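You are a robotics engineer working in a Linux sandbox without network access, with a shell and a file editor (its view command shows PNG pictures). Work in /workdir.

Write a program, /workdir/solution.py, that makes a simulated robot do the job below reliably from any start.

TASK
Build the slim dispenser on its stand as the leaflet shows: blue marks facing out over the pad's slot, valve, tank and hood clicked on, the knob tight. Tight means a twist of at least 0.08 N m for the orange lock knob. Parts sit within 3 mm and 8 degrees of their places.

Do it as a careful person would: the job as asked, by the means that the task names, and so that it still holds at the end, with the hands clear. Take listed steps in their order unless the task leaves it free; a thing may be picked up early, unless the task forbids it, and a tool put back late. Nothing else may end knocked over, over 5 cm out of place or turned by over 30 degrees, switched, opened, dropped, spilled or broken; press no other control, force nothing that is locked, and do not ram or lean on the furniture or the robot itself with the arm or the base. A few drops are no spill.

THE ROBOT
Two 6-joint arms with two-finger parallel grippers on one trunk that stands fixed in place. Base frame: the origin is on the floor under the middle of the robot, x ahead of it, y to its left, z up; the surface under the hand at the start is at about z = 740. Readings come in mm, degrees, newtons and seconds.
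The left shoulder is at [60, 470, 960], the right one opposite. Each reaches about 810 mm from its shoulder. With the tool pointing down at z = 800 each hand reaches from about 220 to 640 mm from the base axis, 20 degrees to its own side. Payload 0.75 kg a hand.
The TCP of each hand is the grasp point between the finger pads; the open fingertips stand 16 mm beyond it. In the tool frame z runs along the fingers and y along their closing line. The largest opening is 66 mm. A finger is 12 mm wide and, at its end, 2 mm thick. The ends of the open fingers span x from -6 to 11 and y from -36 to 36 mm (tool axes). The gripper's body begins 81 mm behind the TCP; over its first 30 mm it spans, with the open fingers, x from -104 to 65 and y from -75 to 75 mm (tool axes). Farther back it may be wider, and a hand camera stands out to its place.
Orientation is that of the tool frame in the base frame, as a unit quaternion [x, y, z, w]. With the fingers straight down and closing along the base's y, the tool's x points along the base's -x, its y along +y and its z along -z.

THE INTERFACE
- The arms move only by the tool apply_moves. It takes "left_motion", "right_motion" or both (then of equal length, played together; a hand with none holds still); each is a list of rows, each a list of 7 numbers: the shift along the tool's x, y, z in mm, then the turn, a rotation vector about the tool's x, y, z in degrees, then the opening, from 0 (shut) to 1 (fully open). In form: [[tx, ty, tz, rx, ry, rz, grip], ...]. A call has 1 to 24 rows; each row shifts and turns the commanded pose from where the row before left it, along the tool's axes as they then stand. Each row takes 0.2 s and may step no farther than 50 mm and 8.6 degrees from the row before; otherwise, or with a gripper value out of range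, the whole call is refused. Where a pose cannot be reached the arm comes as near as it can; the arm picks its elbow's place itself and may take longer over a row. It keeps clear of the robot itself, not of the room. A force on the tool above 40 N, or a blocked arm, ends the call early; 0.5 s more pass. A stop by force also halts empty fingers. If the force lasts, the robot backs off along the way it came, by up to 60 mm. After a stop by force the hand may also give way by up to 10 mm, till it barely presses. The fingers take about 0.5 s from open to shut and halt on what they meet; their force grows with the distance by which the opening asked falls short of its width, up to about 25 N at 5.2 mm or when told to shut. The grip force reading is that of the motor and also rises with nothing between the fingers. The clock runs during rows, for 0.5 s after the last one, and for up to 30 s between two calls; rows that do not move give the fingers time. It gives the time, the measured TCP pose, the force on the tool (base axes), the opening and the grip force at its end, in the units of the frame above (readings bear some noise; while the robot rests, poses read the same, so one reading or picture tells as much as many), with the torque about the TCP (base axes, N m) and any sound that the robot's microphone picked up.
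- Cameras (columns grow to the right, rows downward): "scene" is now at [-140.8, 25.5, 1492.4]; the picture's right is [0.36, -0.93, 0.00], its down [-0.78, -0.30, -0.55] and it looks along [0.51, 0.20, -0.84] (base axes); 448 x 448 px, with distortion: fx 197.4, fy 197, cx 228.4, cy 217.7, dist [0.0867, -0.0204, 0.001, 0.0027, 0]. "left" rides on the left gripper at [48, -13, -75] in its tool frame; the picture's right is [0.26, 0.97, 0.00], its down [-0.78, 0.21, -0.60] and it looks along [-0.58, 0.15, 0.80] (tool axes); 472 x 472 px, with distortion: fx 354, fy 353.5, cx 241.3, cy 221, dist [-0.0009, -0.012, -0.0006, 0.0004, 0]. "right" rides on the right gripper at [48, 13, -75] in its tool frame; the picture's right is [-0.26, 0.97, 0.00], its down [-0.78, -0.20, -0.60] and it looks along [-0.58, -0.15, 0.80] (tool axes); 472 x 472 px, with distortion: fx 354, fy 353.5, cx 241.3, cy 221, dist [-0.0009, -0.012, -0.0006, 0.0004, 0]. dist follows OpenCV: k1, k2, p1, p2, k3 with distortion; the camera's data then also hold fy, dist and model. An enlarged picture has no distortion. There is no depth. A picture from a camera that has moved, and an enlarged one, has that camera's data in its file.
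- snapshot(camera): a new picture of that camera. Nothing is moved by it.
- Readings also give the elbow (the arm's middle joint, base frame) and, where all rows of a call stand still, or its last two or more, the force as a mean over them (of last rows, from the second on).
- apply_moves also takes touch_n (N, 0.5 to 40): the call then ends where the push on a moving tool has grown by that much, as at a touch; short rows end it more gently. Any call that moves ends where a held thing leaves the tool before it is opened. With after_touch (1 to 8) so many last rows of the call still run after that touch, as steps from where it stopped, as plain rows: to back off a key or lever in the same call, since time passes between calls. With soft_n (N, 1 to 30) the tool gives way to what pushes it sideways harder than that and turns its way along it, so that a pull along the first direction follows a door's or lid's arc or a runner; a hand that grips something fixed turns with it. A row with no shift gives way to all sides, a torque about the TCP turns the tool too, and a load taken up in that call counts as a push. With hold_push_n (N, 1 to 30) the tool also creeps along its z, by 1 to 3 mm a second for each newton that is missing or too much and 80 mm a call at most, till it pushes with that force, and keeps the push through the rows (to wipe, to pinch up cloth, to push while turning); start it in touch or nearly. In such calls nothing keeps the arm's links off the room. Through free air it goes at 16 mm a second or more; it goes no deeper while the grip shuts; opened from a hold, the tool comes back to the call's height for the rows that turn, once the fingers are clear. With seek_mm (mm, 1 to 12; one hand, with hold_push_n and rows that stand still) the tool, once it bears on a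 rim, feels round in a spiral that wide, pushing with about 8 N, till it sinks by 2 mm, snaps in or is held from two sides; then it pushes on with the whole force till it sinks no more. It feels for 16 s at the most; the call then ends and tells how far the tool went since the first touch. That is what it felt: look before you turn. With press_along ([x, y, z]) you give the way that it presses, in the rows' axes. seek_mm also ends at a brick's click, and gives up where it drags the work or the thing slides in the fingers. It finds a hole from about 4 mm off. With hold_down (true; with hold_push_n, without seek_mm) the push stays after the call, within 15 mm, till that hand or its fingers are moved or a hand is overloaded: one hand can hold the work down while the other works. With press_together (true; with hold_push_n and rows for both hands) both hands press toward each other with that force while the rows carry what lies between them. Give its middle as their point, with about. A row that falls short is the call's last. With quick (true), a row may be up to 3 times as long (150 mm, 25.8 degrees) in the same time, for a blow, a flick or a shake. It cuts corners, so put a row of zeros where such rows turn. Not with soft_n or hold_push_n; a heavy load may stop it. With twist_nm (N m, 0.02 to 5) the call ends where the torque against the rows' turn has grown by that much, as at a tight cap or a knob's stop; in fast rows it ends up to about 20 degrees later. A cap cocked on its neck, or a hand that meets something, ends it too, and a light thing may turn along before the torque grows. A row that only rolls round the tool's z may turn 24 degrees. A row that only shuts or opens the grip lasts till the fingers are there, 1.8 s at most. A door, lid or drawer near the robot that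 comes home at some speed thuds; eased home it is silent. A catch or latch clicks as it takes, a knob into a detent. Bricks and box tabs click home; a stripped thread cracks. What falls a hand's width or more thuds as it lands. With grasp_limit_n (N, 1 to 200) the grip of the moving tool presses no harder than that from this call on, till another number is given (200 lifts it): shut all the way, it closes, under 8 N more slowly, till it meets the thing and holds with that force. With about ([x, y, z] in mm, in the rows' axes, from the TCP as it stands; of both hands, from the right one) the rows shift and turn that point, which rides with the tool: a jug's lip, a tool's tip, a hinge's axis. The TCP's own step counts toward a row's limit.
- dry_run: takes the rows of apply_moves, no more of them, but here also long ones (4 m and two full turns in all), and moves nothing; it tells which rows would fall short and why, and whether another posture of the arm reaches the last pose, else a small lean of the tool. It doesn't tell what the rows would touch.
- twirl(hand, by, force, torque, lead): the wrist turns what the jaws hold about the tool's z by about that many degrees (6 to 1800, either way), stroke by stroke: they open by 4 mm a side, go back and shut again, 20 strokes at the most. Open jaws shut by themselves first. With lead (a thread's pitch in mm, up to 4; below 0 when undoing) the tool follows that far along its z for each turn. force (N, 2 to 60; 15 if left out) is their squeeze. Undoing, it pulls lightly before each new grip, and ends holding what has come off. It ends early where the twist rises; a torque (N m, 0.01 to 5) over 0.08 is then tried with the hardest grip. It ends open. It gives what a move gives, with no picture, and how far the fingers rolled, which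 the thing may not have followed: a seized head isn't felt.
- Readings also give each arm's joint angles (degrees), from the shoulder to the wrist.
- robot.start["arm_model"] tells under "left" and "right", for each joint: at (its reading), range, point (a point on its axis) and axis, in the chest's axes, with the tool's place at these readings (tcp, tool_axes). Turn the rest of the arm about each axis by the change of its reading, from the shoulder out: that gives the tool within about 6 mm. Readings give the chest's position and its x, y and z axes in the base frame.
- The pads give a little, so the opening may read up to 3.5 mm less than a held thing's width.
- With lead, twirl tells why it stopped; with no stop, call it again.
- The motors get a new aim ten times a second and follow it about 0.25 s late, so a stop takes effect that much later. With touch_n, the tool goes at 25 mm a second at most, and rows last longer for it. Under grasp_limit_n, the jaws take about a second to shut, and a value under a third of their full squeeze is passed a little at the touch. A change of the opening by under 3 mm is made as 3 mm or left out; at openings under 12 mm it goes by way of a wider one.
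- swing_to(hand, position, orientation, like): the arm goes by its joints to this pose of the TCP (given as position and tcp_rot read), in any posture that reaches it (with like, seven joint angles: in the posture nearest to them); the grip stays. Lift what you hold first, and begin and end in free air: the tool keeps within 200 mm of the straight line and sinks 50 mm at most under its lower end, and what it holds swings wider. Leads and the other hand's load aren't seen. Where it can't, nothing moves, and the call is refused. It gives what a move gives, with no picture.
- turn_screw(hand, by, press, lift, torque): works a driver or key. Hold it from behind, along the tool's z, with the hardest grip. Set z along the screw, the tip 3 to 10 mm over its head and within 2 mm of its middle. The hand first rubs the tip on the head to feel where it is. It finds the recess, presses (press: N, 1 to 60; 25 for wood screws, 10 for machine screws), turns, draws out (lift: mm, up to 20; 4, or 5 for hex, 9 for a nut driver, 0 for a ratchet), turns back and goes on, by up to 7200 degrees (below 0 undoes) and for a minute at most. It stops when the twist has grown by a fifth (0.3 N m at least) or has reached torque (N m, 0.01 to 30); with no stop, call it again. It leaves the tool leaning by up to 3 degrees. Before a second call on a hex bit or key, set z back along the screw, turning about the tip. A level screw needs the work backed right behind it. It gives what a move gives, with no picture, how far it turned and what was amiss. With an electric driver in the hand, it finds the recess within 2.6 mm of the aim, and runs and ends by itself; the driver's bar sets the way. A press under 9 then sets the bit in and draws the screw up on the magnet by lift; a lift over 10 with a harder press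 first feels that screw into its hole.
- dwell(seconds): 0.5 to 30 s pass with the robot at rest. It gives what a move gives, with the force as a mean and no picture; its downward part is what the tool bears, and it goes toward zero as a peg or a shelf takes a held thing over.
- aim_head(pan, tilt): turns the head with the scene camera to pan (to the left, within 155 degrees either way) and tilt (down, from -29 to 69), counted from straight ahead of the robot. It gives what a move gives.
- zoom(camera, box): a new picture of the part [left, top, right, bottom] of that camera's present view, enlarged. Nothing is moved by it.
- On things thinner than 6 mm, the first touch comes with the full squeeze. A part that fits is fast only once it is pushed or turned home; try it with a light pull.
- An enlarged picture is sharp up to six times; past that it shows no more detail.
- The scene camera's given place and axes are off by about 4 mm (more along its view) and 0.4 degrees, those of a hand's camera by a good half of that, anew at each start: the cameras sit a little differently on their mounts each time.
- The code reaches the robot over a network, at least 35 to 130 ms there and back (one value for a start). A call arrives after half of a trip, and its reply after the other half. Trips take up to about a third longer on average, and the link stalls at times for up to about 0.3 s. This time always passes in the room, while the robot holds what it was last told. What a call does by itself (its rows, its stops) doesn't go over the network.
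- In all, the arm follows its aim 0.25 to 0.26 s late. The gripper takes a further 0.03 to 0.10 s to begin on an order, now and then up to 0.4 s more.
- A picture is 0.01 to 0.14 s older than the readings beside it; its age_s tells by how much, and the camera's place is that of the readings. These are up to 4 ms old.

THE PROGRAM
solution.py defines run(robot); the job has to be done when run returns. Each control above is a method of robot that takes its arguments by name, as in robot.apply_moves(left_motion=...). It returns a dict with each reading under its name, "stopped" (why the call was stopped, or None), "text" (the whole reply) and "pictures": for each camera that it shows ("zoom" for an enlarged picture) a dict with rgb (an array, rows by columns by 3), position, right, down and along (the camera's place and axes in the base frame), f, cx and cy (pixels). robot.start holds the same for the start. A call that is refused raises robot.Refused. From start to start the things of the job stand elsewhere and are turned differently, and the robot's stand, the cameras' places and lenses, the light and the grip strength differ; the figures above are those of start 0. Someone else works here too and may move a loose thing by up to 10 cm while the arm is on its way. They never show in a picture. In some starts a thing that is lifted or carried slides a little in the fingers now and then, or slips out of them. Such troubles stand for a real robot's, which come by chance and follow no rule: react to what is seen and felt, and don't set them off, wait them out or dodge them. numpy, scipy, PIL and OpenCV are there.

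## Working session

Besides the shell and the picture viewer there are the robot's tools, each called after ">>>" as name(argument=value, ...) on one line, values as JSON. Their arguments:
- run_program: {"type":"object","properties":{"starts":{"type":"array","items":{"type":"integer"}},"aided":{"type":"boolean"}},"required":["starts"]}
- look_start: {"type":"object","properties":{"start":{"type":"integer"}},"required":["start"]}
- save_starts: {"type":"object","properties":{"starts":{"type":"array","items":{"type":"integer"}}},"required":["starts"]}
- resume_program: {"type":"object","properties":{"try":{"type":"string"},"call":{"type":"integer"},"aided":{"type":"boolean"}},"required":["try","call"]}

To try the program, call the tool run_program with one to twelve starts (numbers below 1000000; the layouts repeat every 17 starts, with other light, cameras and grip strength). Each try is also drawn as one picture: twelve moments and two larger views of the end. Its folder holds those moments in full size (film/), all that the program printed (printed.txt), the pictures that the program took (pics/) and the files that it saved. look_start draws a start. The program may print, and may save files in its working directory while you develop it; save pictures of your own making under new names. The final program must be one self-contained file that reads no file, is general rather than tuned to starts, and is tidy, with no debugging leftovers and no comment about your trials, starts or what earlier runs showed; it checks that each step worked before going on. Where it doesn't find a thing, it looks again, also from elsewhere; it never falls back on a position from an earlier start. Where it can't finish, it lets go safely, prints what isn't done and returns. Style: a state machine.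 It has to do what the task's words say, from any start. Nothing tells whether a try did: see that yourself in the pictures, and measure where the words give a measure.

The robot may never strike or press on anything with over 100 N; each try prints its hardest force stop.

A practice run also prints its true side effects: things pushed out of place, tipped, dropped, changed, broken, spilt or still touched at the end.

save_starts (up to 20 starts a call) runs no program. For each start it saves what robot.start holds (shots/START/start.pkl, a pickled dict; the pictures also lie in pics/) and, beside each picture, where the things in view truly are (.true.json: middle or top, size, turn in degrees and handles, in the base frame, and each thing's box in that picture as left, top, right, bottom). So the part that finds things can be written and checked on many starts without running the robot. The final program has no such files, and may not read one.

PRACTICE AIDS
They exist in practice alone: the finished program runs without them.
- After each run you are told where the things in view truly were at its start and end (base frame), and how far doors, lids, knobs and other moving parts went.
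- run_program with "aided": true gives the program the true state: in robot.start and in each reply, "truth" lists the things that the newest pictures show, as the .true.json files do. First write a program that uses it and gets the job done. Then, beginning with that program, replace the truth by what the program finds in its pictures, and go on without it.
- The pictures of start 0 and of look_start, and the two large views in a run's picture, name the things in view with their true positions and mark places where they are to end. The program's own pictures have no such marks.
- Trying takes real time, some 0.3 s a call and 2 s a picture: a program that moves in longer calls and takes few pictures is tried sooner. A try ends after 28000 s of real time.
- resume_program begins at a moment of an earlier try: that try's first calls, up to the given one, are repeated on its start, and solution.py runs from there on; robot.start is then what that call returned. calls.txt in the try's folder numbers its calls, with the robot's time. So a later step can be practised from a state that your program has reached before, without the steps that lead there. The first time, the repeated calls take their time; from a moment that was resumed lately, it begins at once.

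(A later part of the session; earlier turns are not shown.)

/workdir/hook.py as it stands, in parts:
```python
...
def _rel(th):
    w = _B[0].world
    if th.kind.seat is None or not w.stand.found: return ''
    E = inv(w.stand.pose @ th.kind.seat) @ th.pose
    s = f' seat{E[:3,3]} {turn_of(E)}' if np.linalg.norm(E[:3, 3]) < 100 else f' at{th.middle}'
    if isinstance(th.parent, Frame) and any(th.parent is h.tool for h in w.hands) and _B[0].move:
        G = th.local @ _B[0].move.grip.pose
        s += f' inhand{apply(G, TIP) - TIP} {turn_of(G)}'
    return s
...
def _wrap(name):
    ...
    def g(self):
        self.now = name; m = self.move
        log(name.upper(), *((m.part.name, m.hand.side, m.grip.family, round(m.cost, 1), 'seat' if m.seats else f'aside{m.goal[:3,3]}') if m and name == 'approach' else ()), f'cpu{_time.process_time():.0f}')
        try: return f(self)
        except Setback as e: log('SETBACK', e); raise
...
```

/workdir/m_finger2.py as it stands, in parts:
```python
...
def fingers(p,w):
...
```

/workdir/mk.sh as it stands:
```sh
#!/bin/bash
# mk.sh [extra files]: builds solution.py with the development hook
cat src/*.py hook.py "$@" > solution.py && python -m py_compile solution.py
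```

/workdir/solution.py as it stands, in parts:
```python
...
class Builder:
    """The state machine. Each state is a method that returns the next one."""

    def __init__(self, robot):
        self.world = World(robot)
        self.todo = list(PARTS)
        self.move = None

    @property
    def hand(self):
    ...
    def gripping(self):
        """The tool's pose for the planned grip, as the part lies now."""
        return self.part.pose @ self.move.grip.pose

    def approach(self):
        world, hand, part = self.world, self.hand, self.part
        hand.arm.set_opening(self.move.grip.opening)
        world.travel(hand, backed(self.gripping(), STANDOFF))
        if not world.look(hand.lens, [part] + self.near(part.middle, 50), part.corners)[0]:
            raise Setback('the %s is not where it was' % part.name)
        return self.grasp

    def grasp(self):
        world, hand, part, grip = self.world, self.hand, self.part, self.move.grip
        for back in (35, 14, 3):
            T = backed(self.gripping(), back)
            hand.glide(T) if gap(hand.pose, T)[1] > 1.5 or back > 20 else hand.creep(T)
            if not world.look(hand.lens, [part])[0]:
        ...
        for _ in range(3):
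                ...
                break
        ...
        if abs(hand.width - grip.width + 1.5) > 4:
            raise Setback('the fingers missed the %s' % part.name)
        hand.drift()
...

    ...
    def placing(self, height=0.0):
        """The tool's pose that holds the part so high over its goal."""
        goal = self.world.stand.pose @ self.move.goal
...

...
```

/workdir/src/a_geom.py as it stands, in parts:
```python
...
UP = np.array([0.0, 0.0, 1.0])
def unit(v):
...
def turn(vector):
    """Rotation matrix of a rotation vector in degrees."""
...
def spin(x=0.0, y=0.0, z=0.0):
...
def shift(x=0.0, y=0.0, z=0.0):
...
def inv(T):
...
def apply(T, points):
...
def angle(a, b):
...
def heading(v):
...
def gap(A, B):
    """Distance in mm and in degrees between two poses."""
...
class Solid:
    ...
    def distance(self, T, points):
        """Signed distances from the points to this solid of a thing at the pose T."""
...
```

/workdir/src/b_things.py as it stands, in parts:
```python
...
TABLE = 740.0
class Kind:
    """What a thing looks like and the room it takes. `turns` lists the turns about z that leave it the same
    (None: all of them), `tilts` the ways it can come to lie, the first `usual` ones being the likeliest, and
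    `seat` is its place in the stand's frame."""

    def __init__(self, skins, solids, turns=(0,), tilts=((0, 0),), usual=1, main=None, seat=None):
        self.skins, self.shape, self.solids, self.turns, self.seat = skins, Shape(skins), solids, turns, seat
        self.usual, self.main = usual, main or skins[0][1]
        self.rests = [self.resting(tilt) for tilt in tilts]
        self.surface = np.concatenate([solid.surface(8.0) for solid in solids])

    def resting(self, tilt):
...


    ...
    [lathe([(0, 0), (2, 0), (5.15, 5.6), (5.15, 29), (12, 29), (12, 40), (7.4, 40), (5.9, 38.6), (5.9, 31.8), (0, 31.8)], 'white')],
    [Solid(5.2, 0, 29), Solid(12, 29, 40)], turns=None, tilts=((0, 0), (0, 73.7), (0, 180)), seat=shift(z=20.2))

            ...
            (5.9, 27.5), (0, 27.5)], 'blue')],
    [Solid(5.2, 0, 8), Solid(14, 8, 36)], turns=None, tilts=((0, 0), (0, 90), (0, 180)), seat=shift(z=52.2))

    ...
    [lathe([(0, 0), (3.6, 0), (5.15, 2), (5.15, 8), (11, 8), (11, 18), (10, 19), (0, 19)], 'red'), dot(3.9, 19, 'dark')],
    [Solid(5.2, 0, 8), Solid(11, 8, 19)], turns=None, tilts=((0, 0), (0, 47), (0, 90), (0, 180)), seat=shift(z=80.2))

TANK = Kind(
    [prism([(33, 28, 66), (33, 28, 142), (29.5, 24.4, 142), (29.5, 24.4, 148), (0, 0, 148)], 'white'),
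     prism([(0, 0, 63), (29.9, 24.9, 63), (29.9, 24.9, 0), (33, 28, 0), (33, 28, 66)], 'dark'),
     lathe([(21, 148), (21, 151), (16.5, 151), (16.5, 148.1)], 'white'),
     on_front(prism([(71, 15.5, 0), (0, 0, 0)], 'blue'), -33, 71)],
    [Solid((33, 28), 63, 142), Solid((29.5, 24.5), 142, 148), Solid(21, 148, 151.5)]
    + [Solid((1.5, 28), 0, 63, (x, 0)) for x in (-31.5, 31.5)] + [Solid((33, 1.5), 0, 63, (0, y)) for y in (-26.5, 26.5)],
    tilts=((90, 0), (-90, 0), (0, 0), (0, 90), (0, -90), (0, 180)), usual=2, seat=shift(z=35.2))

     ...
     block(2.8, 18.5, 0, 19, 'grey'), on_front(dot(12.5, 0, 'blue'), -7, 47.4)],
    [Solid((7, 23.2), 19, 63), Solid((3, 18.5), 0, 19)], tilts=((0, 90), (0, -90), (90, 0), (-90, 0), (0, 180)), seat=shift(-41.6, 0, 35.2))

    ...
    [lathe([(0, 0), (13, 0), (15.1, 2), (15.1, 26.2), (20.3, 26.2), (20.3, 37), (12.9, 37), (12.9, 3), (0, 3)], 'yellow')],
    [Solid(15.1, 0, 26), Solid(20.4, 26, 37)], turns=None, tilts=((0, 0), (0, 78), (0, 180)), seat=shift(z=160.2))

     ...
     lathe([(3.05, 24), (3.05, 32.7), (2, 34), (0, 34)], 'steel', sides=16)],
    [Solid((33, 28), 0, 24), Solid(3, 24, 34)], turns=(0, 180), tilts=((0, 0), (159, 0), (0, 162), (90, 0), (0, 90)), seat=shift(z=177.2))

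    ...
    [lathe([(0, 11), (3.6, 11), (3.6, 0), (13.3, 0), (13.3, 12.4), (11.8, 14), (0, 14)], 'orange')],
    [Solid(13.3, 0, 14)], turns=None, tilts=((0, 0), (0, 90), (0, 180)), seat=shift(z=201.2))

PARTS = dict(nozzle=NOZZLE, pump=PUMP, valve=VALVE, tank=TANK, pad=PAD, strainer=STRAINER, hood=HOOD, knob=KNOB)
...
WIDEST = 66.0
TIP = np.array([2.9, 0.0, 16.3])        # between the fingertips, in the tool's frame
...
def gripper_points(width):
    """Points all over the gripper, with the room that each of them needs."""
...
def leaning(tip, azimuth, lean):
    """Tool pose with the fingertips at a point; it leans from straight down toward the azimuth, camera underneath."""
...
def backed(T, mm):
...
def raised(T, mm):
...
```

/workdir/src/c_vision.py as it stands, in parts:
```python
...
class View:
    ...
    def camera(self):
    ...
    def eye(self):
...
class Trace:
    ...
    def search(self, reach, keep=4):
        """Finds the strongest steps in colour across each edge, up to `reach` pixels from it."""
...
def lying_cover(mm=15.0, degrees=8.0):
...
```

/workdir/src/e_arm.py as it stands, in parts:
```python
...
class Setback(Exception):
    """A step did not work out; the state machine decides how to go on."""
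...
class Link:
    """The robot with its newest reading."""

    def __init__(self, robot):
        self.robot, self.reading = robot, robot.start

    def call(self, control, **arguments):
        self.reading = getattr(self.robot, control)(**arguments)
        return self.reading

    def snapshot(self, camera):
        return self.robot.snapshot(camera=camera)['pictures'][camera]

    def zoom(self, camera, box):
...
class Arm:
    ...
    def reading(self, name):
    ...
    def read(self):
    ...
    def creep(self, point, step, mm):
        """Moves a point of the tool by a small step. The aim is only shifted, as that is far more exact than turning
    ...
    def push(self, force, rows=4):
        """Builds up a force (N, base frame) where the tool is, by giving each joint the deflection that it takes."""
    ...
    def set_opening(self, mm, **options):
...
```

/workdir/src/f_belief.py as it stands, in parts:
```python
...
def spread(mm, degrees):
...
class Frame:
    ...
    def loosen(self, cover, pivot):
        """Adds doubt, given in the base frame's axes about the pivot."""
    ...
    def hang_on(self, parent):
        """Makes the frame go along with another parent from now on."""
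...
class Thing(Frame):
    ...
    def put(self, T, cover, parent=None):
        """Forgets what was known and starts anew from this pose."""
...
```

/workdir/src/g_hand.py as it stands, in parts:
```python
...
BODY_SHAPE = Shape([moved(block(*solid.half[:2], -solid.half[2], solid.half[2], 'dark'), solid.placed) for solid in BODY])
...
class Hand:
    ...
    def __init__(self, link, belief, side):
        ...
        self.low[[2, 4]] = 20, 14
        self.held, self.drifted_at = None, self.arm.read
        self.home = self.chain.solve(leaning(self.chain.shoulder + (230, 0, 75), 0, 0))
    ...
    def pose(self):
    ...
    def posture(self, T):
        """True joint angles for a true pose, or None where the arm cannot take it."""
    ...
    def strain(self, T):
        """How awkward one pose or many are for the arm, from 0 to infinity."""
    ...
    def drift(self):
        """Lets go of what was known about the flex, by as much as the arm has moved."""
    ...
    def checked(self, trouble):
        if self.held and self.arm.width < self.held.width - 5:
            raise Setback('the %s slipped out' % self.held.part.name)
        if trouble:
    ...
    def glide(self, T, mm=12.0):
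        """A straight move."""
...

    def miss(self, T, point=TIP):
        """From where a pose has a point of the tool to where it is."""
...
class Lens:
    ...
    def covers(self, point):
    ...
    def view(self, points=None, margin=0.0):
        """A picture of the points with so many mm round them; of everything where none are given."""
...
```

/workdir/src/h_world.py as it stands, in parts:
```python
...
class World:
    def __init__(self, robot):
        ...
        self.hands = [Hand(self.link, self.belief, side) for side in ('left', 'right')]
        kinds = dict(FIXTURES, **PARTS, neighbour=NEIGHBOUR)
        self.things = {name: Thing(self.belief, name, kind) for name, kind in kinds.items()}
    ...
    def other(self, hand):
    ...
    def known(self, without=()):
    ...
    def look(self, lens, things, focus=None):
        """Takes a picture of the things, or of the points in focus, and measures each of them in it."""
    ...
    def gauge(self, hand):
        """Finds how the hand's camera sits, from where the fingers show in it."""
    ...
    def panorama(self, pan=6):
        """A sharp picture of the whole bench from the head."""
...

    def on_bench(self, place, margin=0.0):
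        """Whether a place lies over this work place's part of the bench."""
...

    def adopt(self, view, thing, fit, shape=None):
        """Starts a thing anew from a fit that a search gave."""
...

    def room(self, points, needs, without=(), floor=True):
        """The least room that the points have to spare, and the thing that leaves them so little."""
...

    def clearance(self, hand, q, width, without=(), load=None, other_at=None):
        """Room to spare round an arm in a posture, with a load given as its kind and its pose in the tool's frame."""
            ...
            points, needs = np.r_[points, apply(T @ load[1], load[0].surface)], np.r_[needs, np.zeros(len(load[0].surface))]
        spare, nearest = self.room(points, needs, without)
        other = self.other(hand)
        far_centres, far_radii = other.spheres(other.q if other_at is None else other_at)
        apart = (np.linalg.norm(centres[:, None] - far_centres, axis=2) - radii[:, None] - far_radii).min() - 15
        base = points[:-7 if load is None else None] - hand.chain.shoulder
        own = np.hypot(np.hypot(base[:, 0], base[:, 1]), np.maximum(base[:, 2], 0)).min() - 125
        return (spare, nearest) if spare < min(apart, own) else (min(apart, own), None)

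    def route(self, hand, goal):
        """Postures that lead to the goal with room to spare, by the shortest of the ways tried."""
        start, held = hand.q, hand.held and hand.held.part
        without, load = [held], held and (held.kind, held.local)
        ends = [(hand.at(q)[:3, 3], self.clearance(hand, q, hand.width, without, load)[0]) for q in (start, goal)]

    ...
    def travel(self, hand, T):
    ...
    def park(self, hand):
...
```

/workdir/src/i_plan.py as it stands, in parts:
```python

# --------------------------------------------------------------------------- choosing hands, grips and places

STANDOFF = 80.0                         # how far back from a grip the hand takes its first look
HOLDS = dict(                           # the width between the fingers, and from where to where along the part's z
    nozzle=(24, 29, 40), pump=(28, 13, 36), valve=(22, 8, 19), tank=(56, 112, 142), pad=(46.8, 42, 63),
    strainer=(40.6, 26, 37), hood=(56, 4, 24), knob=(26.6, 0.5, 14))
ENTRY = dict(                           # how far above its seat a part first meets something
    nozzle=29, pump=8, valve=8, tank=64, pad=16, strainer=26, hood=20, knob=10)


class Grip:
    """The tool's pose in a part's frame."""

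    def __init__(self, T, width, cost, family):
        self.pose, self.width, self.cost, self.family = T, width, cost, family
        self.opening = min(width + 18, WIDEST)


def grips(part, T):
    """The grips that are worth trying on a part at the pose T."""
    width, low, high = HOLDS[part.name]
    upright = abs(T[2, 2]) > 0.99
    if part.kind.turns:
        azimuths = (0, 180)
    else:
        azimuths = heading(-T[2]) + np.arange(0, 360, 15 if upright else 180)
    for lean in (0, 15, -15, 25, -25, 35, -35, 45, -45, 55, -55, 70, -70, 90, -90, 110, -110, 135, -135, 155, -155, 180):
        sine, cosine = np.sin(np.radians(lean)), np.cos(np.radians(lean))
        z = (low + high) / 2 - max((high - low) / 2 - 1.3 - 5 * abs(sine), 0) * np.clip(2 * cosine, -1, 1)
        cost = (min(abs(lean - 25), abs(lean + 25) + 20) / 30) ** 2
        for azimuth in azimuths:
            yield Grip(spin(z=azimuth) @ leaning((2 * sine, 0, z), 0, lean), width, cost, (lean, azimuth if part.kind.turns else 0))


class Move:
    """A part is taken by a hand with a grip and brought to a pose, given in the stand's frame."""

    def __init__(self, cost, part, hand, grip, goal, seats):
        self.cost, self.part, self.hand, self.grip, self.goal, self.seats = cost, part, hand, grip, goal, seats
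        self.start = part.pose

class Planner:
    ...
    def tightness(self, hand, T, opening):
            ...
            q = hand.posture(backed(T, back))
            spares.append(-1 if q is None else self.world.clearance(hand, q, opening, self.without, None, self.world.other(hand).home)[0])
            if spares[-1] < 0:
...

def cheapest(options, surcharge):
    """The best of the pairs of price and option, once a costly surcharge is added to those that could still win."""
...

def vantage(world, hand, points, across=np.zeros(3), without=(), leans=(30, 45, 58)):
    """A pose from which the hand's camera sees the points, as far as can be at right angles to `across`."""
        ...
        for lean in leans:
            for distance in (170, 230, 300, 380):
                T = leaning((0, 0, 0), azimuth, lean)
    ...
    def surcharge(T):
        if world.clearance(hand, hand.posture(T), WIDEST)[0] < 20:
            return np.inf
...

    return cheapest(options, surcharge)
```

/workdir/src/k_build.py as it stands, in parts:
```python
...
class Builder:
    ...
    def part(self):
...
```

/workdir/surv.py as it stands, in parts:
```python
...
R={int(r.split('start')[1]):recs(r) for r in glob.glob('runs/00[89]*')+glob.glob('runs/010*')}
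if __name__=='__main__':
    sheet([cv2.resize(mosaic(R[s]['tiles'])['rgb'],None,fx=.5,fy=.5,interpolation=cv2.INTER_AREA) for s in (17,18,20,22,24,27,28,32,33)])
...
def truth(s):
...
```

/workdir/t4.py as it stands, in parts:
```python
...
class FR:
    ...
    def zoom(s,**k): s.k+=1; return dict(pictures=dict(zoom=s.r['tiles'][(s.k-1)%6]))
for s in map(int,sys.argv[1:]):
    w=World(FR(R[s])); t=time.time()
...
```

```bash
cd /workdir && python - <<'EOF'
p='src/i_plan.py'; s=open(p).read()
tail=s[s.index('def cheapest('):]
head='''

# --------------------------------------------------------------------------- choosing hands, grips and places

STANDOFF = 80.0                         # how far back from a grip the hand takes its first look
LIFT = 35.0
REGRIP = 4.0                            # the price of putting a part down and taking it anew
HOLDS = dict(                           # the width between the fingers, and from where to where along the part's z
    nozzle=(24, 29, 40), pump=(28, 13, 36), valve=(22, 8, 19), tank=(56, 112, 142), pad=(46.8, 42, 63),
    strainer=(40.6, 26, 37), hood=(56, 4, 24), knob=(26.6, 0.5, 14))
PASSING = dict(                         # how far above its seat a part clears all that it goes into or over
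    nozzle=29, pump=8, valve=8, tank=66, pad=16, strainer=26, hood=20, knob=10)


class Grip:
    """The tool's pose in a part's frame."""

    def __init__(self, T, width, cost=0.0):
        self.pose, self.width, self.cost, self.opening = T, width, cost, min(width + 18, WIDEST)


@lru_cache
def grips(name):
    """The grips on a part, leaving out those that its symmetry repeats. The tank is as broad as the jaws open, so
    lying flat it is taken by the step under its neck or by the wall at its open end."""
    kind, (width, low, high) = PARTS[name], HOLDS[name]
    found = []
    for lean in np.outer((0, 15, 25, 35, 45, 55, 70, 90, 110, 125, 135, 145, 155, 180), (1, -1)).flat[1:-1]:
        sine, cosine = np.sin(np.radians(lean)), np.cos(np.radians(lean))
        z = (low + high) / 2 - max((high - low) / 2 - 1.3 - 5 * abs(sine), 0) * np.clip(2 * cosine, -1, 1)
        found.append(Grip(leaning((2 * sine, 0, z), 0, lean), width))
        if kind is TANK and abs(lean) <= 70:
            found.append(Grip(leaning((0, -8 * sine, 142.6 + 5 * abs(sine)), 90, lean), 59, 1.0))
        if kind is TANK and abs(lean) >= 125:
            found += [Grip(leaning((x, 16 * sine, 14 * cosine ** 2 + 2), 90, lean), 3, 1.0) for x in (-31.5, 31.5)]
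    if kind.turns == (0,):
        found += [Grip(spin(z=180) @ grip.pose, grip.width, grip.cost) for grip in found]
    return [grip for grip in found if min(
        solid.distance(np.eye(4), apply(grip.pose, gripper_points(grip.opening)[0])).min() for solid in kind.solids) > 0.3]


def alike(kind, T):
    """The poses that look the same as T, as far as they can be gripped."""
    turns = kind.turns or heading(-T[2]) + np.arange(0, 360, 15 if abs(T[2, 2]) > 0.95 else 180)
    return np.array([T @ spin(z=a) for a in turns])


class Move:
    """A hand takes a part with a grip and brings it to a goal, which is its seat or a place on the table."""

    def __init__(self, cost, part, hand, grip, goal, seats):
        self.cost, self.part, self.hand, self.grip, self.goal, self.seats = cost, part, hand, grip, goal, seats
        self.start = part.pose


class Planner:
    """Finds the cheapest chain of moves that brings a part to its seat, by way of the table where need be.

    Place 0 is where the part is, place 1 its seat and the others lie on the table. Each place has a row for each of
    the poses that look alike there, and `prices` holds what it costs a hand to be at a row with a grip. With `shun`,
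    the first move has to end on the table and well away from that point."""

    def __init__(self, world, part, without=(), shun=None):
        self.world, self.part, self.without, self.shun = world, part, [part, *without], shun
        holder = next((hand for hand in world.hands if hand.held is part), None)
        self.grips = grips(part.name) + ([Grip(inv(part.local), holder.held_width + 1.5)] if holder else [])
        self.rows, self.places = np.zeros((0, 4, 4)), np.zeros(0, int)
        self.prices, self.checked = np.zeros((2, 0, len(self.grips))), set()
        self.add((part.pose[None] if holder else alike(part.kind, part.pose))[None], LIFT)
        self.add(alike(part.kind, world.stand.pose @ part.kind.seat)[None], PASSING[part.name] + 20)
        if holder:
            self.prices[:, 0] = np.inf
            self.prices[world.hands.index(holder), 0, -1] = 0
            self.checked.add((world.hands.index(holder), 0, len(self.grips) - 1))

    def add(self, poses, lift, crowding=0.0):
        """Adds places, each given as its rows."""
        rows = poses.reshape(-1, 4, 4)
        tools = rows[:, None] @ np.array([grip.pose for grip in self.grips])
        lean = np.degrees(np.arccos(np.clip(-tools[..., 2, 2], -1, 1))) * np.where(tools[..., 2, 0] < 0.01, 1, -1)
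        base = (np.minimum(abs(lean - 25), abs(lean + 25) + 20) / 40) ** 2 + [grip.cost for grip in self.grips]
        base += np.repeat(np.ones(len(poses)) * crowding, poses.shape[1])[:, None]
        usable = (abs(lean) < 75) & (abs(tools[..., 2, 1]) < 0.45)
        usable &= (tools[..., 2, :3] @ BODY_SHAPE.points.T).min(-1) + tools[..., 2, 3] > TABLE + 8
        prices, T = np.full((2, *base.shape), np.inf), tools[usable]
        for i, hand in enumerate(self.world.hands):
            prices[i][usable] = base[usable] + hand.strain(T) + hand.strain(backed(T, STANDOFF)) / 2 + hand.strain(raised(T, lift)) / 2
        first = self.places[-1] + 1 if len(self.places) else 0
        self.places = np.r_[self.places, first + np.repeat(np.arange(len(poses)), poses.shape[1])]
        self.rows, self.prices = np.r_[self.rows, rows], np.concatenate([self.prices, prices], 1)

    def add_table(self):
        world, kind = self.world, self.part.kind
        spots = apply(world.stand.pose, list(product(range(-200, 161, 30), range(-300, 401, 35), [2])))
        spots = spots[np.minimum(world.inset(spots), world.spare(spots, self.without)) > 25]
        box = np.array(list(product(*np.linspace(kind.shape.low, kind.shape.high, 3).T)))
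        for rest in kind.steady:
            upright = abs(rest[2, 2]) > 0.99
            span = 360 if not upright else 360 // len(kind.turns) if kind.turns else 1
            turned = np.array([alike(kind, spin(z=yaw) @ rest) for yaw in range(0, span, 15)])
            outline = spots[:, None, None] + np.array([apply(T, box) * (1, 1, 0) for T in turned[:, 0]])
            room = np.minimum(world.inset(outline) + 10, world.spare(outline, self.without)).min(-1)
            poses = np.array([shift(x, y, TABLE) for x, y, _ in spots])[:, None, None] @ turned
            self.add(poses[room > 14], LIFT, (np.maximum(50 - room[room > 14], 0) / 25) ** 2)

    def tightness(self, i, row, k):
        """The price of the room that a hand has at a row, coming and going with its fingers open."""
        hand, grip = self.world.hands[i], self.grips[k]
        T, spares = self.rows[row] @ grip.pose, []
        opening = min(grip.width + 12, WIDEST) if self.places[row] else grip.opening
        for P in [backed(T, back) for back in (0, 10, 30, 55, STANDOFF)] + [raised(T, LIFT)]:
            q = hand.posture(P)
            spares.append(-1 if q is None else self.world.clearance(hand, q, opening, self.without, None, self.world.other(hand).home)[0])
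            if spares[-1] < 0:
                return np.inf
        return 2 * (max(8 - min(spares[1:]), 0) / 8) ** 2

    def chain(self):
        """The cheapest chain at present prices: its cost, and the hand, row and grip at which each move starts and ends."""
        starts = np.searchsorted(self.places, np.arange(self.places[-1] + 1))
        value = np.full(len(starts), np.inf)
        for _ in range(4):
            value[:2] = np.inf, 0
            arriving = self.prices + value[self.places, None]
            leaving = self.prices + arriving.min(1, keepdims=True)
            value = REGRIP + np.minimum.reduceat(leaving.min((0, 2)), starts)
        steps, place, cost = [], 0, None
        while place != 1 and len(steps) < 8:
            ends = arriving
            if place == 0 and self.shun is not None:
                near = (self.places == 1) | (np.linalg.norm(self.rows[:, :2, 3] - self.shun[:2], axis=1) < 140)
                ends = np.where(near[:, None], np.inf, arriving)
            rows = np.nonzero(self.places == place)[0]
            total = self.prices[:, rows] + ends.min(1, keepdims=True)
            i, row, k = np.unravel_index(total.argmin(), total.shape)
            cost = total.min() if cost is None else cost
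            if cost == np.inf:
                break
            steps += [(i, rows[row], k), (i, ends[i, :, k].argmin(), k)]
            place = self.places[steps[-1][1]]
        return cost, steps

    def solved(self):
        """The cheapest chain whose every step has had its room checked."""
        for _ in range(400):
            cost, steps = self.chain()
            unchecked = set(steps) - self.checked
            if not unchecked:
                return cost, steps
            for step in unchecked:
                self.prices[step] += self.tightness(*step)
            self.checked |= unchecked
        return np.inf, []

    def first_move(self):
        cost, steps = self.solved()
        if cost > REGRIP + 2:
            self.add_table()
            cost, steps = self.solved()
        if not steps:
            return None
        (i, start, k), (_, end, _) = steps[:2]
        grip = self.grips[k]
        turned = inv(self.part.pose) @ self.rows[start]
        return Move(cost, self.part, self.world.hands[i], Grip(turned @ grip.pose, grip.width),
                    inv(self.world.stand.pose) @ self.rows[end] @ inv(turned), self.places[end] == 1)


'''
open(p,'w').write(head+tail)

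p='src/h_world.py'; s=open(p).read()
a=s.index('    def on_bench('); b=s.index('    def adopt(')
s=s[:a]+'''    def inset(self, places):
        """How far places lie inside this work place's part of the bench."""
        along = np.roll(self.outline, -1, axis=0) - self.outline
        inward = along[:, ::-1] * (-1, 1) / np.linalg.norm(along, axis=1)[:, None]
        inward *= np.sign(np.einsum('ij,ij->i', self.outline.mean(0) - self.outline, inward))[:, None]
        inside = (places[..., :2] @ inward.T - np.einsum('ij,ij->i', self.outline, inward)).min(-1)
        if not self.stand.found:
            return np.minimum(inside, 900 - np.hypot(places[..., 0], places[..., 1]))
        return np.minimum(inside, ((330, 440) - apply(inv(self.stand.pose), places)[..., :2]).min(-1))

    def vacant(self, place):
        return min(self.inset(place), self.spare(place)) > 0

'''+s[b:]
a=s.index('    def room('); b=s.index('    def clearance(')
s=s[:a]+'''    def spare(self, points, without=(), needs=0.0):
        """The room that each point has to spare from the things on the bench, counted up to 50 mm."""
        flat = points.reshape(-1, 3)
        least = np.full(len(flat), 50.0) + needs
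        for thing in self.known(without):
            near = np.nonzero(np.linalg.norm(flat - thing.middle, axis=1) < thing.shape.radius + least + 5)[0]
            for solid in thing.kind.solids if len(near) else ():
                least[near] = np.minimum(least[near], solid.distance(thing.pose, flat[near]))
        return (least - needs).reshape(points.shape[:-1])

'''+s[b:]
s=s.replace('''        spare, nearest = self.room(points, needs, without)
''','''        spare = min(self.spare(points, without, needs).min(), (points[:, 2] - needs).min() - TABLE)
''')
s=s.replace('''        base = points[:-7 if load is None else None] - hand.chain.shoulder
''','''        base = apply(T, gripper_points(width)[0]) - hand.chain.shoulder
''')
s=s.replace("        return (spare, nearest) if spare < min(apart, own) else (min(apart, own), None)","        return min(spare, apart, own)")
s=s.replace("without, load)[0]","without, load)").replace("hand.q, hand.held and hand.held.part","hand.q, hand.held")
open(p,'w').write(s)
p='src/i_plan.py'; s=open(p).read()
s=s.replace("self.world.other(hand).home)[0])","self.world.other(hand).home))").replace("WIDEST)[0] < 20","WIDEST) < 20")
open(p,'w').write(s)
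p='src/g_hand.py'; s=open(p).read()
s=s.replace("self.held, self.drifted_at = None, self.arm.read","self.held, self.held_width, self.drifted_at = None, 0.0, self.arm.read")
s=s.replace("self.held.width - 5","self.held_width - 2.5").replace("self.held.part.name","self.held.name")
open(p,'w').write(s)

p='src/b_things.py'; s=open(p).read()
s=s.replace('''    (None: all of them), `tilts` the ways it can come to lie, the first `usual` ones being the likeliest, and
    `seat` is its place in the stand's frame."""

    def __init__(self, skins, solids, turns=(0,), tilts=((0, 0),), usual=1, main=None, seat=None):''','''    (None: all of them) and `tilts` the ways it can come to lie: the first `usual` ones are the likeliest, and it may
    be put down in those that `steady` numbers. `seat` is its place in the stand's frame."""

    def __init__(self, skins, solids, turns=(0,), tilts=((0, 0),), usual=1, steady=(), main=None, seat=None):''')
s=s.replace('''for tilt in tilts]
''','''for tilt in tilts]
        self.steady = [self.rests[i] for i in steady]
''')
s=s.replace("tilts=((0, 0), (0, 73.7), (0, 180)), seat=shift(z=20.2)","tilts=((0, 0), (0, 73.7), (0, 180)), steady=(1,), seat=shift(z=21.2)")
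s=s.replace("tilts=((0, 0), (0, 90), (0, 180)), seat=shift(z=52.2)","tilts=((0, 0), (0, 90), (0, 180)), steady=(1,), seat=shift(z=53.5)")
s=s.replace("(0, 90), (0, 180)), seat=shift(z=80.2)","(0, 90), (0, 180)), steady=(1,), seat=shift(z=81.8)")
s=s.replace("usual=2, seat=","usual=2, steady=(0, 1, 2), seat=")
s=s.replace("(-90, 0), (0, 180)), seat=shift(-41.6","(-90, 0), (0, 180)), steady=(0, 1), seat=shift(-41.6")
s=s.replace("(0, 78), (0, 180)), seat","(0, 78), (0, 180)), steady=(0, 1), seat")
s=s.replace("(90, 0), (0, 90)), seat","(90, 0), (0, 90)), steady=(0, 4), seat")
s=s.replace("(0, 90), (0, 180)), seat=shift(z=201.2)","(0, 90), (0, 180)), steady=(0, 1), seat=shift(z=201.2)")
open(p,'w').write(s)
EOF
cat > t6.py <<'EOF'
exec(open('t4.py').read().split('for s in map')[0])
def fake(s):
    w=World(FR(R[17+s%17])); tr=truth(s)
    for h in w.hands: h.arm.solved=(w.link.reading,h.home)
    for k,T in tr.items(): w.things[k].put(T,spread(1,1))
    w.things['neighbour'].put(w.stand.pose,spread(0,0),w.stand)
    x,y=w.stand.pose[:2,3]; w.outline=np.float32([(x-230,y-345),(x+330,y-345),(x+330,y+800),(x-230,y+800)])
    return w
def wl(T): return round(angle(T[:3,2],-UP)*(1 if T[2,0]<.01 else -1))
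def show(pl,m):
    if m is None: return 'NONE'
    c,st=pl.solved()
    return f'{c:.1f} '+'+'.join(f"{'lr'[a[0]]}{pl.grips[a[2]].width:.0f}({wl(pl.rows[a[1]]@pl.grips[a[2]].pose)},{wl(pl.rows[b[1]]@pl.grips[a[2]].pose)})" for a,b in zip(st[::2],st[1::2]))
if __name__=='__main__':
  print({k:len(grips(k)) for k in PARTS})
  for s in map(int,sys.argv[1:]) if sys.argv[1:] else range(17):
    w=fake(s); t=time.time(); out=[]
    for k in PARTS:
        p=w.things[k]; pl=Planner(w,p); m=pl.first_move()
        if m is None or m.cost>3 or k=='tank': out.append(k[:4]+' '+show(pl,m))
        p.put(w.stand.pose@p.kind.seat,spread(1,1))
    print(s,f'{time.time()-t:.0f}s',*out,sep=' | ',flush=True)
EOF
timeout 550 python t6.py
```

```text
{'nozzle': 26, 'pump': 26, 'valve': 26, 'tank': 96, 'pad': 52, 'strainer': 26, 'hood': 26, 'knob': 26}
0 | 2s | tank 7.1 l59(-35,55)+l56(25,25) | pad 3.2 l47(55,55)
1 | 2s | tank 9.5 l59(-35,55)+l56(55,55) | hood 6.5 l56(15,15)+r56(45,45)
2 | 2s | tank 7.5 l59(-35,55)+l56(35,35)
3 | 2s | tank 10.0 l59(-20,70)+l56(55,55) | hood 6.2 l56(25,25)+r56(45,45)
4 | 2s | tank 7.1 l59(-35,55)+l56(25,25) | pad 3.2 l47(55,55) | hood 4.7 l56(-15,-15)
5 | 1s | tank 3.7 r59(-35,55) | hood 6.7 l56(-35,55)+r56(-35,55)
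6 | 2s | tank 7.7 l59(-20,70)+l56(25,25) | pad 3.2 l47(55,55)
7 | 1s | tank 6.3 r59(-20,70)
8 | 2s | tank 12.7 l3(35,35)+r59(-20,70) | pad 3.2 l47(55,55)
9 | 0s | tank 3.3 r59(-35,55)
10 | 2s | nozz NONE | tank 10.2 l3(35,35)+r59(55,-35)
11 | 1s | tank 3.1 r59(-35,55) | hood 4.3 l56(15,15)+r56(35,35)
12 | 2s | tank 13.3 l3(35,35)+r59(-20,70) | pad 8.7 r47(55,-35)+l47(-35,55)
13 | 2s | tank 12.7 l3(45,45)+r59(35,-55) | hood 4.1 l56(25,25)+r56(35,35)
14 | 1s | tank 8.8 l59(-20,70)+l56(35,35)
15 | 1s | tank 7.4 l59(-35,55)+l56(35,35)
16 | 0s | tank 3.3 r59(-35,55)
```

```bash
cd /workdir && cat > src/k_build.py <<'EOF'


# --------------------------------------------------------------------------- the job

SUPPORT = dict(nozzle='stand', pump='nozzle', valve='pump', tank='stand', pad='stand', strainer='tank', hood='tank', knob='hood')
ENTRY = dict(PASSING, tank=16, hood=6)  # how far above its seat a part first has to be in line
CLICKS = ('valve', 'tank', 'hood')
BASE = np.array(list(product((-48, 33), (-28, 28), (29, 52))))          # the regions that are watched while a part goes on
TOP = np.array(list(product((-33, 33), (-28, 28), (160, 187))))
PATIENCE = 10                           # setbacks with one part before giving up


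class Builder:
    """The state machine. Each state is a method that returns the next one."""

    def __init__(self, robot):
        self.world, self.refusal = World(robot), robot.Refused
        self.todo = list(PARTS)
        self.move = self.shun = self.trouble = None
        self.setbacks = self.misses = 0

    @property
    def hand(self):
        return self.move.hand

    @property
    def part(self):
        return self.move.part

    def run(self):
        state = self.wake
        while state:
            try:
                state = state()
            except (Setback, self.refusal) as trouble:
                self.setbacks, self.trouble = self.setbacks + 1, trouble
                state = self.recover if self.setbacks < PATIENCE else None
        
    # ----------------------------------------------------------------------- finding and choosing

    def wake(self):
        for hand in self.world.hands:
            self.world.gauge(hand)
        return self.survey

    def survey(self):
        world = self.world
        for hand in world.hands:
            world.park(hand)
        if not self.todo:
            return None
        world.search(world.panorama(), self.todo)
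        return self.plan if world.things[self.todo[0]].found else self.scout

    def scout(self):
        """Looks for the next part with the hands' cameras, from over several places of the bench."""
        world = self.world
        for place in ((350, -170), (330, 50), (350, 270), (520, 200), (520, -110)):
            hand = world.hands[place[1] < 0]
            T = vantage(world, hand, np.array([(*place, TABLE)]), leans=(-15, 0, 15, 30), distances=(330, 400))
            if T is not None:
                world.travel(hand, T)
                hand.drift()
                world.search(hand.lens.view(), [name for name in self.todo if not world.things[name].found])
                world.park(hand)
            if world.things[self.todo[0]].found:
                return self.plan
        raise Setback('the %s is nowhere to be seen' % self.todo[0])

    def plan(self):
        """Chooses the next move: of the next part, or else of a later one that is in its way."""
        world = self.world
        part = world.things[self.todo[0]]
        self.shun, self.misses = None, 0
        self.move = Planner(world, part, self.setbacks).first_move()
        for other in sorted(self.near(part, 120), key=lambda thing: np.linalg.norm(thing.middle - part.middle)):
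            if self.move is None and other.name in self.todo and Planner(world, part, without=[other]).first_move():
                self.shun = part.middle
                self.move = Planner(world, other, self.setbacks, shun=self.shun).first_move()
        if self.move is None:
            raise Setback('no hand can take the %s' % part.name)
        return self.approach

    def near(self, part, reach):
        return [thing for thing in self.world.known([part]) if thing.name not in ('leaflet', 'neighbour')
                and np.linalg.norm(thing.middle - part.middle) < reach + thing.shape.radius]

    # ----------------------------------------------------------------------- picking up

    def gripping(self):
        """The tool's pose for the planned grip, as the part lies now."""
        return self.part.pose @ self.move.grip.pose

    def confirm(self, others=()):
        """Measures the part with the hand that is about to take it."""
        part = self.part
        part.found = bool(self.world.look(self.hand.lens, [part, *others], part.corners)[0])
        if not part.found or max(gap(part.pose, self.move.start)) > 30:
            raise Setback('the %s is not where it was' % part.name)

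    def approach(self):
        self.hand.arm.set_opening(self.move.grip.opening)
        self.world.travel(self.hand, backed(self.gripping(), STANDOFF))
        self.part.loosen(lying_cover(2.0, 2.0), self.part.middle)
        self.confirm(self.near(self.part, 50))
        return self.grasp

    def grasp(self):
        hand, part = self.hand, self.part
        hand.glide(backed(self.gripping(), 35))
        for back in (14, 3):
            self.confirm()
            hand.steer(backed(self.gripping(), back))
        self.confirm()
        for _ in range(3):
            hand.creep(self.gripping())
            if np.linalg.norm(hand.miss(self.gripping())) < 1.2:
                break
        hand.arm.touching = True
        hand.arm.set_opening(0)
        if abs(hand.width - self.move.grip.width + 1.3) > 3:
            raise Setback('the fingers missed the %s' % part.name)
        hand.drift()
        hand.held, hand.held_width = part, hand.width
        part.hang_on(hand.tool)
        self.inspect()
        return self.lift

    def inspect(self):
        """Measures how the part sits in the fingers."""
        hand, part = self.hand, self.part
        for mm, degrees in ((1.0, 2.0), (4.0, 8.0)):
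            part.loosen(spread(mm, degrees), apply(hand.pose, TIP))
            if self.world.look(hand.lens, [part])[0]:
                return
        raise Setback('the %s does not show in the fingers' % part.name)

    def lift(self):
        self.hand.glide(raised(self.hand.pose, LIFT), 7)
        self.hand.arm.touching = False
        self.inspect()
        return self.carry

    # ----------------------------------------------------------------------- putting in place

    def placing(self, height=0.0):
        """The tool's pose that holds the part so high over its goal."""
        goal = self.world.stand.pose @ self.move.goal
        if self.move.seats:
            goal[:3, 3] = self.seat()[:3, 3]
        return raised(goal, height) @ inv(self.part.local)

    def seat(self):
        """Where the part belongs, going by the thing that it goes on."""
        support = self.world.things[SUPPORT[self.part.name]]
        return support.pose @ inv(support.kind.seat) @ self.part.kind.seat

    def miss(self, height=0.0):
        """From so high over its goal to where the foot of the part is."""
        return self.hand.miss(self.placing(height), self.part.local[:3, 3])

    def carry(self):
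        world, hand, part = self.world, self.hand, self.part
        move = Planner(world, part, shun=self.shun).first_move()
        if move is None:
            raise Setback('there is no place for the %s' % part.name)
        self.move = move
        world.travel(hand, self.placing(PASSING[part.name] + 30 if move.seats else LIFT))
        self.inspect()
        if not move.seats:
            return self.set_down
        joint = apply(self.seat(), part.shape.points[::3] * (1, 1, 0) + UP * (ENTRY[part.name] + 2))
        self.watch()
        T = vantage(world, world.other(hand), joint, unit(joint.mean(0) - hand.camera.pose[:3, 3]), [part])
        if T is not None:
            world.travel(world.other(hand), T)
        return self.align

    def watch(self):
        """Measures the part against what it goes on, with each camera that has them in sight."""
        world, part = self.world, self.part
        support = world.things[SUPPORT[part.name]]
        site = apply(world.stand.pose, BASE if part.kind.seat[2, 3] < 100 else TOP)
        things = [part, support] + [world.stand] * (support is not world.stand)
        return [world.look(hand.lens, things, np.r_[part.corners, site])[0] for hand in world.hands if hand.lens.covers(part.middle)]

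    def align(self):
        hand, name, foot = self.hand, self.part.name, self.part.local[:3, 3]
        entry = ENTRY[name]
        for height in sorted({PASSING[name] + 17, entry + 17, entry + 9, entry + 4}, reverse=True):
            if height < self.miss()[2] + 2:
                self.watch()
                hand.steer(self.placing(height), foot)
        self.watch()
        for _ in range(4):
            miss = self.miss(entry)
            if np.hypot(miss[0], miss[1]) < 0.7:
                break
            hand.creep(self.placing(entry + max(miss[2] - 1, 2)), foot)
        return self.insert

    def lower(self, entry):
        """Lets the part down till it is at its goal or gets no further."""
        self.hand.arm.touching, owed = True, 0.0
        while owed < 5 and (miss := self.miss())[2] > -2.5:
            step, aside = min(6.0, miss[2] + 4), miss * (1, 1, 0)
            if miss[2] < entry - 2:
                aside *= max(1 - 1.3 / max(np.linalg.norm(aside), 0.1), 0)
            self.hand.creep(pose(-aside - UP * step) @ self.hand.pose, self.part.local[:3, 3])
            owed = max(owed + step - (miss[2] - self.miss()[2]), 0)

    def set_down(self):
        self.hand.glide(self.placing(12), 6)
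        self.lower(0)
        return self.release

    def insert(self):
        hand, name = self.hand, self.part.name
        self.lower(ENTRY[name])
        self.watch()
        hand.link.heard.clear()
        for force in (10, 16, 22, 28) if name in CLICKS else (6,):
            hand.checked(hand.arm.push(-UP * force))
            self.watch()
            if 'snap' in hand.link.heard:
                break
        hand.checked(hand.arm.push(-UP))
        return self.release

    def release(self):
        hand, part = self.hand, self.part
        hand.held = None
        part.hang_on(self.world.stand)
        hand.arm.set_opening(hand.held_width + 14)
        part.loosen(spread(1.5, 2.0), part.middle)
        hand.glide(backed(hand.pose, 60))
        hand.arm.touching = False
        return self.verify if self.move.seats else self.survey

    def verify(self):
        part = self.part
        self.watch()
        part.put(self.world.stand.pose @ self.move.goal, spread(0.4, 0.3), self.world.stand)
        self.todo.remove(part.name)
        self.setbacks = 0
        return self.survey

    def recover(self):
        return None


def run(robot):
    Builder(robot).run()
EOF
python - <<'EOF'
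p='/workdir/src/i_plan.py'; s=open(p).read()
s=s.replace('''    the poses that look alike there, and `prices` holds what it costs a hand to be at a row with a grip. With `shun`,
    the first move has to end on the table and well away from that point."""

    def __init__(self, world, part, without=(), shun=None):''','''    the poses that look alike there, and `prices` holds what it costs a hand to be at a row with a grip. The prices
    are varied after setbacks, so that another way gets its turn. With `shun`, the first move has to end on the table
    and well away from that point."""

    def __init__(self, world, part, setbacks=0, without=(), shun=None):''')
s=s.replace('''        self.rows, self.places = np.zeros''','''        self.whims = np.random.default_rng(setbacks).random((2, 1, len(self.grips))) * min(0.7 * max(setbacks - 1, 0), 3)
        self.rows, self.places = np.zeros''')
s=s.replace("np.concatenate([self.prices, prices], 1)","np.concatenate([self.prices, prices + self.whims], 1)")
s=s.replace("without=(), leans=(30, 45, 58)):","without=(), leans=(30, 45, 58), distances=(170, 230, 300, 380)):").replace("for distance in (170, 230, 300, 380):","for distance in distances:")
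s=s.replace("    return cheapest(options, surcharge)","    return cheapest(options, surcharge)[1]")
open(p,'w').write(s)
p='/workdir/src/b_things.py'; s=open(p).read()
s=s.replace("main=None, seat=None):","main=None, seat=np.eye(4)):")
s=s.replace('''        self.surface = np''','''        self.mark = self.shape.middles[:0] if turns != (0,) or seat[2, 3] == 0 else 0.6 * skins[-1][0][0] + 0.4 * skins[-1][0][1]
        self.surface = np''') if False else s
open(p,'w').write(s)
p='/workdir/src/e_arm.py'; s=open(p).read()
s=s.replace('''    """The robot with its newest reading."""

    def __init__(self, robot):
        self.robot, self.reading = robot, robot.start
''','''    """The robot with its newest reading, and the words for what it has heard."""

    def __init__(self, robot):
        self.robot, self.reading, self.heard = robot, robot.start, set()
''')
s=s.replace('''(**arguments)
        return''','''(**arguments)
        for line_ in self.reading['text'].split('\\n'):
            if line_.startswith('heard'):
                self.heard.update(line_.replace(',', ' ').split())
        return''').replace('line_','row')
open(p,'w').write(s)
p='/workdir/src/g_hand.py'; s=open(p).read()
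s=s.replace('''    def miss(self, T, point=TIP):''','''    def steer(self, T, point=TIP):
        """Creeps to a pose, or glides where the tool also has to turn."""
        if gap(self.pose, T)[1] > 1.2:
            self.glide(T, 6)
        else:
            self.creep(T, point)

    def miss(self, T, point=TIP):''')
open(p,'w').write(s)
p='/workdir/hook.py'; s=open(p).read()
s=s.replace("if th.kind.seat is None or not w.stand.found: return ''","if th.name not in PARTS or not w.stand.found: return ''")
s=s.replace("m.grip.family, round(m.cost, 1), 'seat' if m.seats else f'aside{m.goal[:3,3]}') if m and name == 'approach'","m.grip.width, round(angle((m.start @ m.grip.pose)[:3,2], -UP)), round(m.cost, 1), 'seat' if m.seats else f'aside{m.goal[:3,3]}') if m and name in ('approach', 'align', 'set_down')")
open(p,'w').write(s)
EOF
cat > x1.py <<'EOF'
def main(b):
    st=b.wake
    while st and not (st==b.insert and b.todo[0]=='knob'): st=st()
EOF
./mk.sh x1.py; grep -n "heard" runs/017*/log.txt | cut -c1-200
```

```text
267:  t175 r4 at[422.4  86.1 850.4] lag[-14.6 -21.4 -63.3  -5.8   4.5  -0.2] F[-3.5 -4.4 24.9] w20.2   heard: snap
```

>>> run_program(starts=[4], aided=true)

```text
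start 4: the program ran to its end; ended at 307 s after 290 calls; force stops 0; side effects: none; picture: runs/020_start4/film.png
truly, at the start (base frame, mm): white nozzle middle [330.0, -211.0, 760.0], turned 49.0 degrees; blue pump middle [325.0, -100.0, 784.0], turned -90.0 degrees; grey push pad middle [435.0, -55.0, 775.0], turned -90.0 degrees; yellow strainer middle [293.0, 27.0, 758.0], turned -18.0 degrees; red valve middle [325.0, -150.0, 776.0], turned -90.0 degrees; dispenser tank body middle [340.0, 264.0, 768.0], turned 67.0 degrees; tank hood middle [306.0, 119.0, 757.0], turned 44.0 degrees; orange lock knob middle [465.0, 206.0, 747.0], turned -160.0 degrees; dispenser leaflet middle [639.0, 90.0, 873.0], turned -90.0 degrees
truly, at the end (base frame, mm): grey push pad middle [435.0, -55.0, 775.0], turned -90.0 degrees; yellow strainer middle [293.0, 27.0, 758.0], turned -18.0 degrees; dispenser tank body middle [420.0, 90.0, 852.0], turned -89.0 degrees; tank hood middle [306.0, 119.0, 757.0], turned 44.0 degrees; orange lock knob middle [465.0, 206.0, 747.0], turned -160.0 degrees; dispenser leaflet middle [639.0, 90.0, 873.0], turned -90.0 degrees
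truly, parts that move: light switch rocker turns from -7 (shut) to 7 (open) degrees: 7 at the start, 7 to 7 on the way, 7 at the end
EXC Setback('the pad is not where it was')
```

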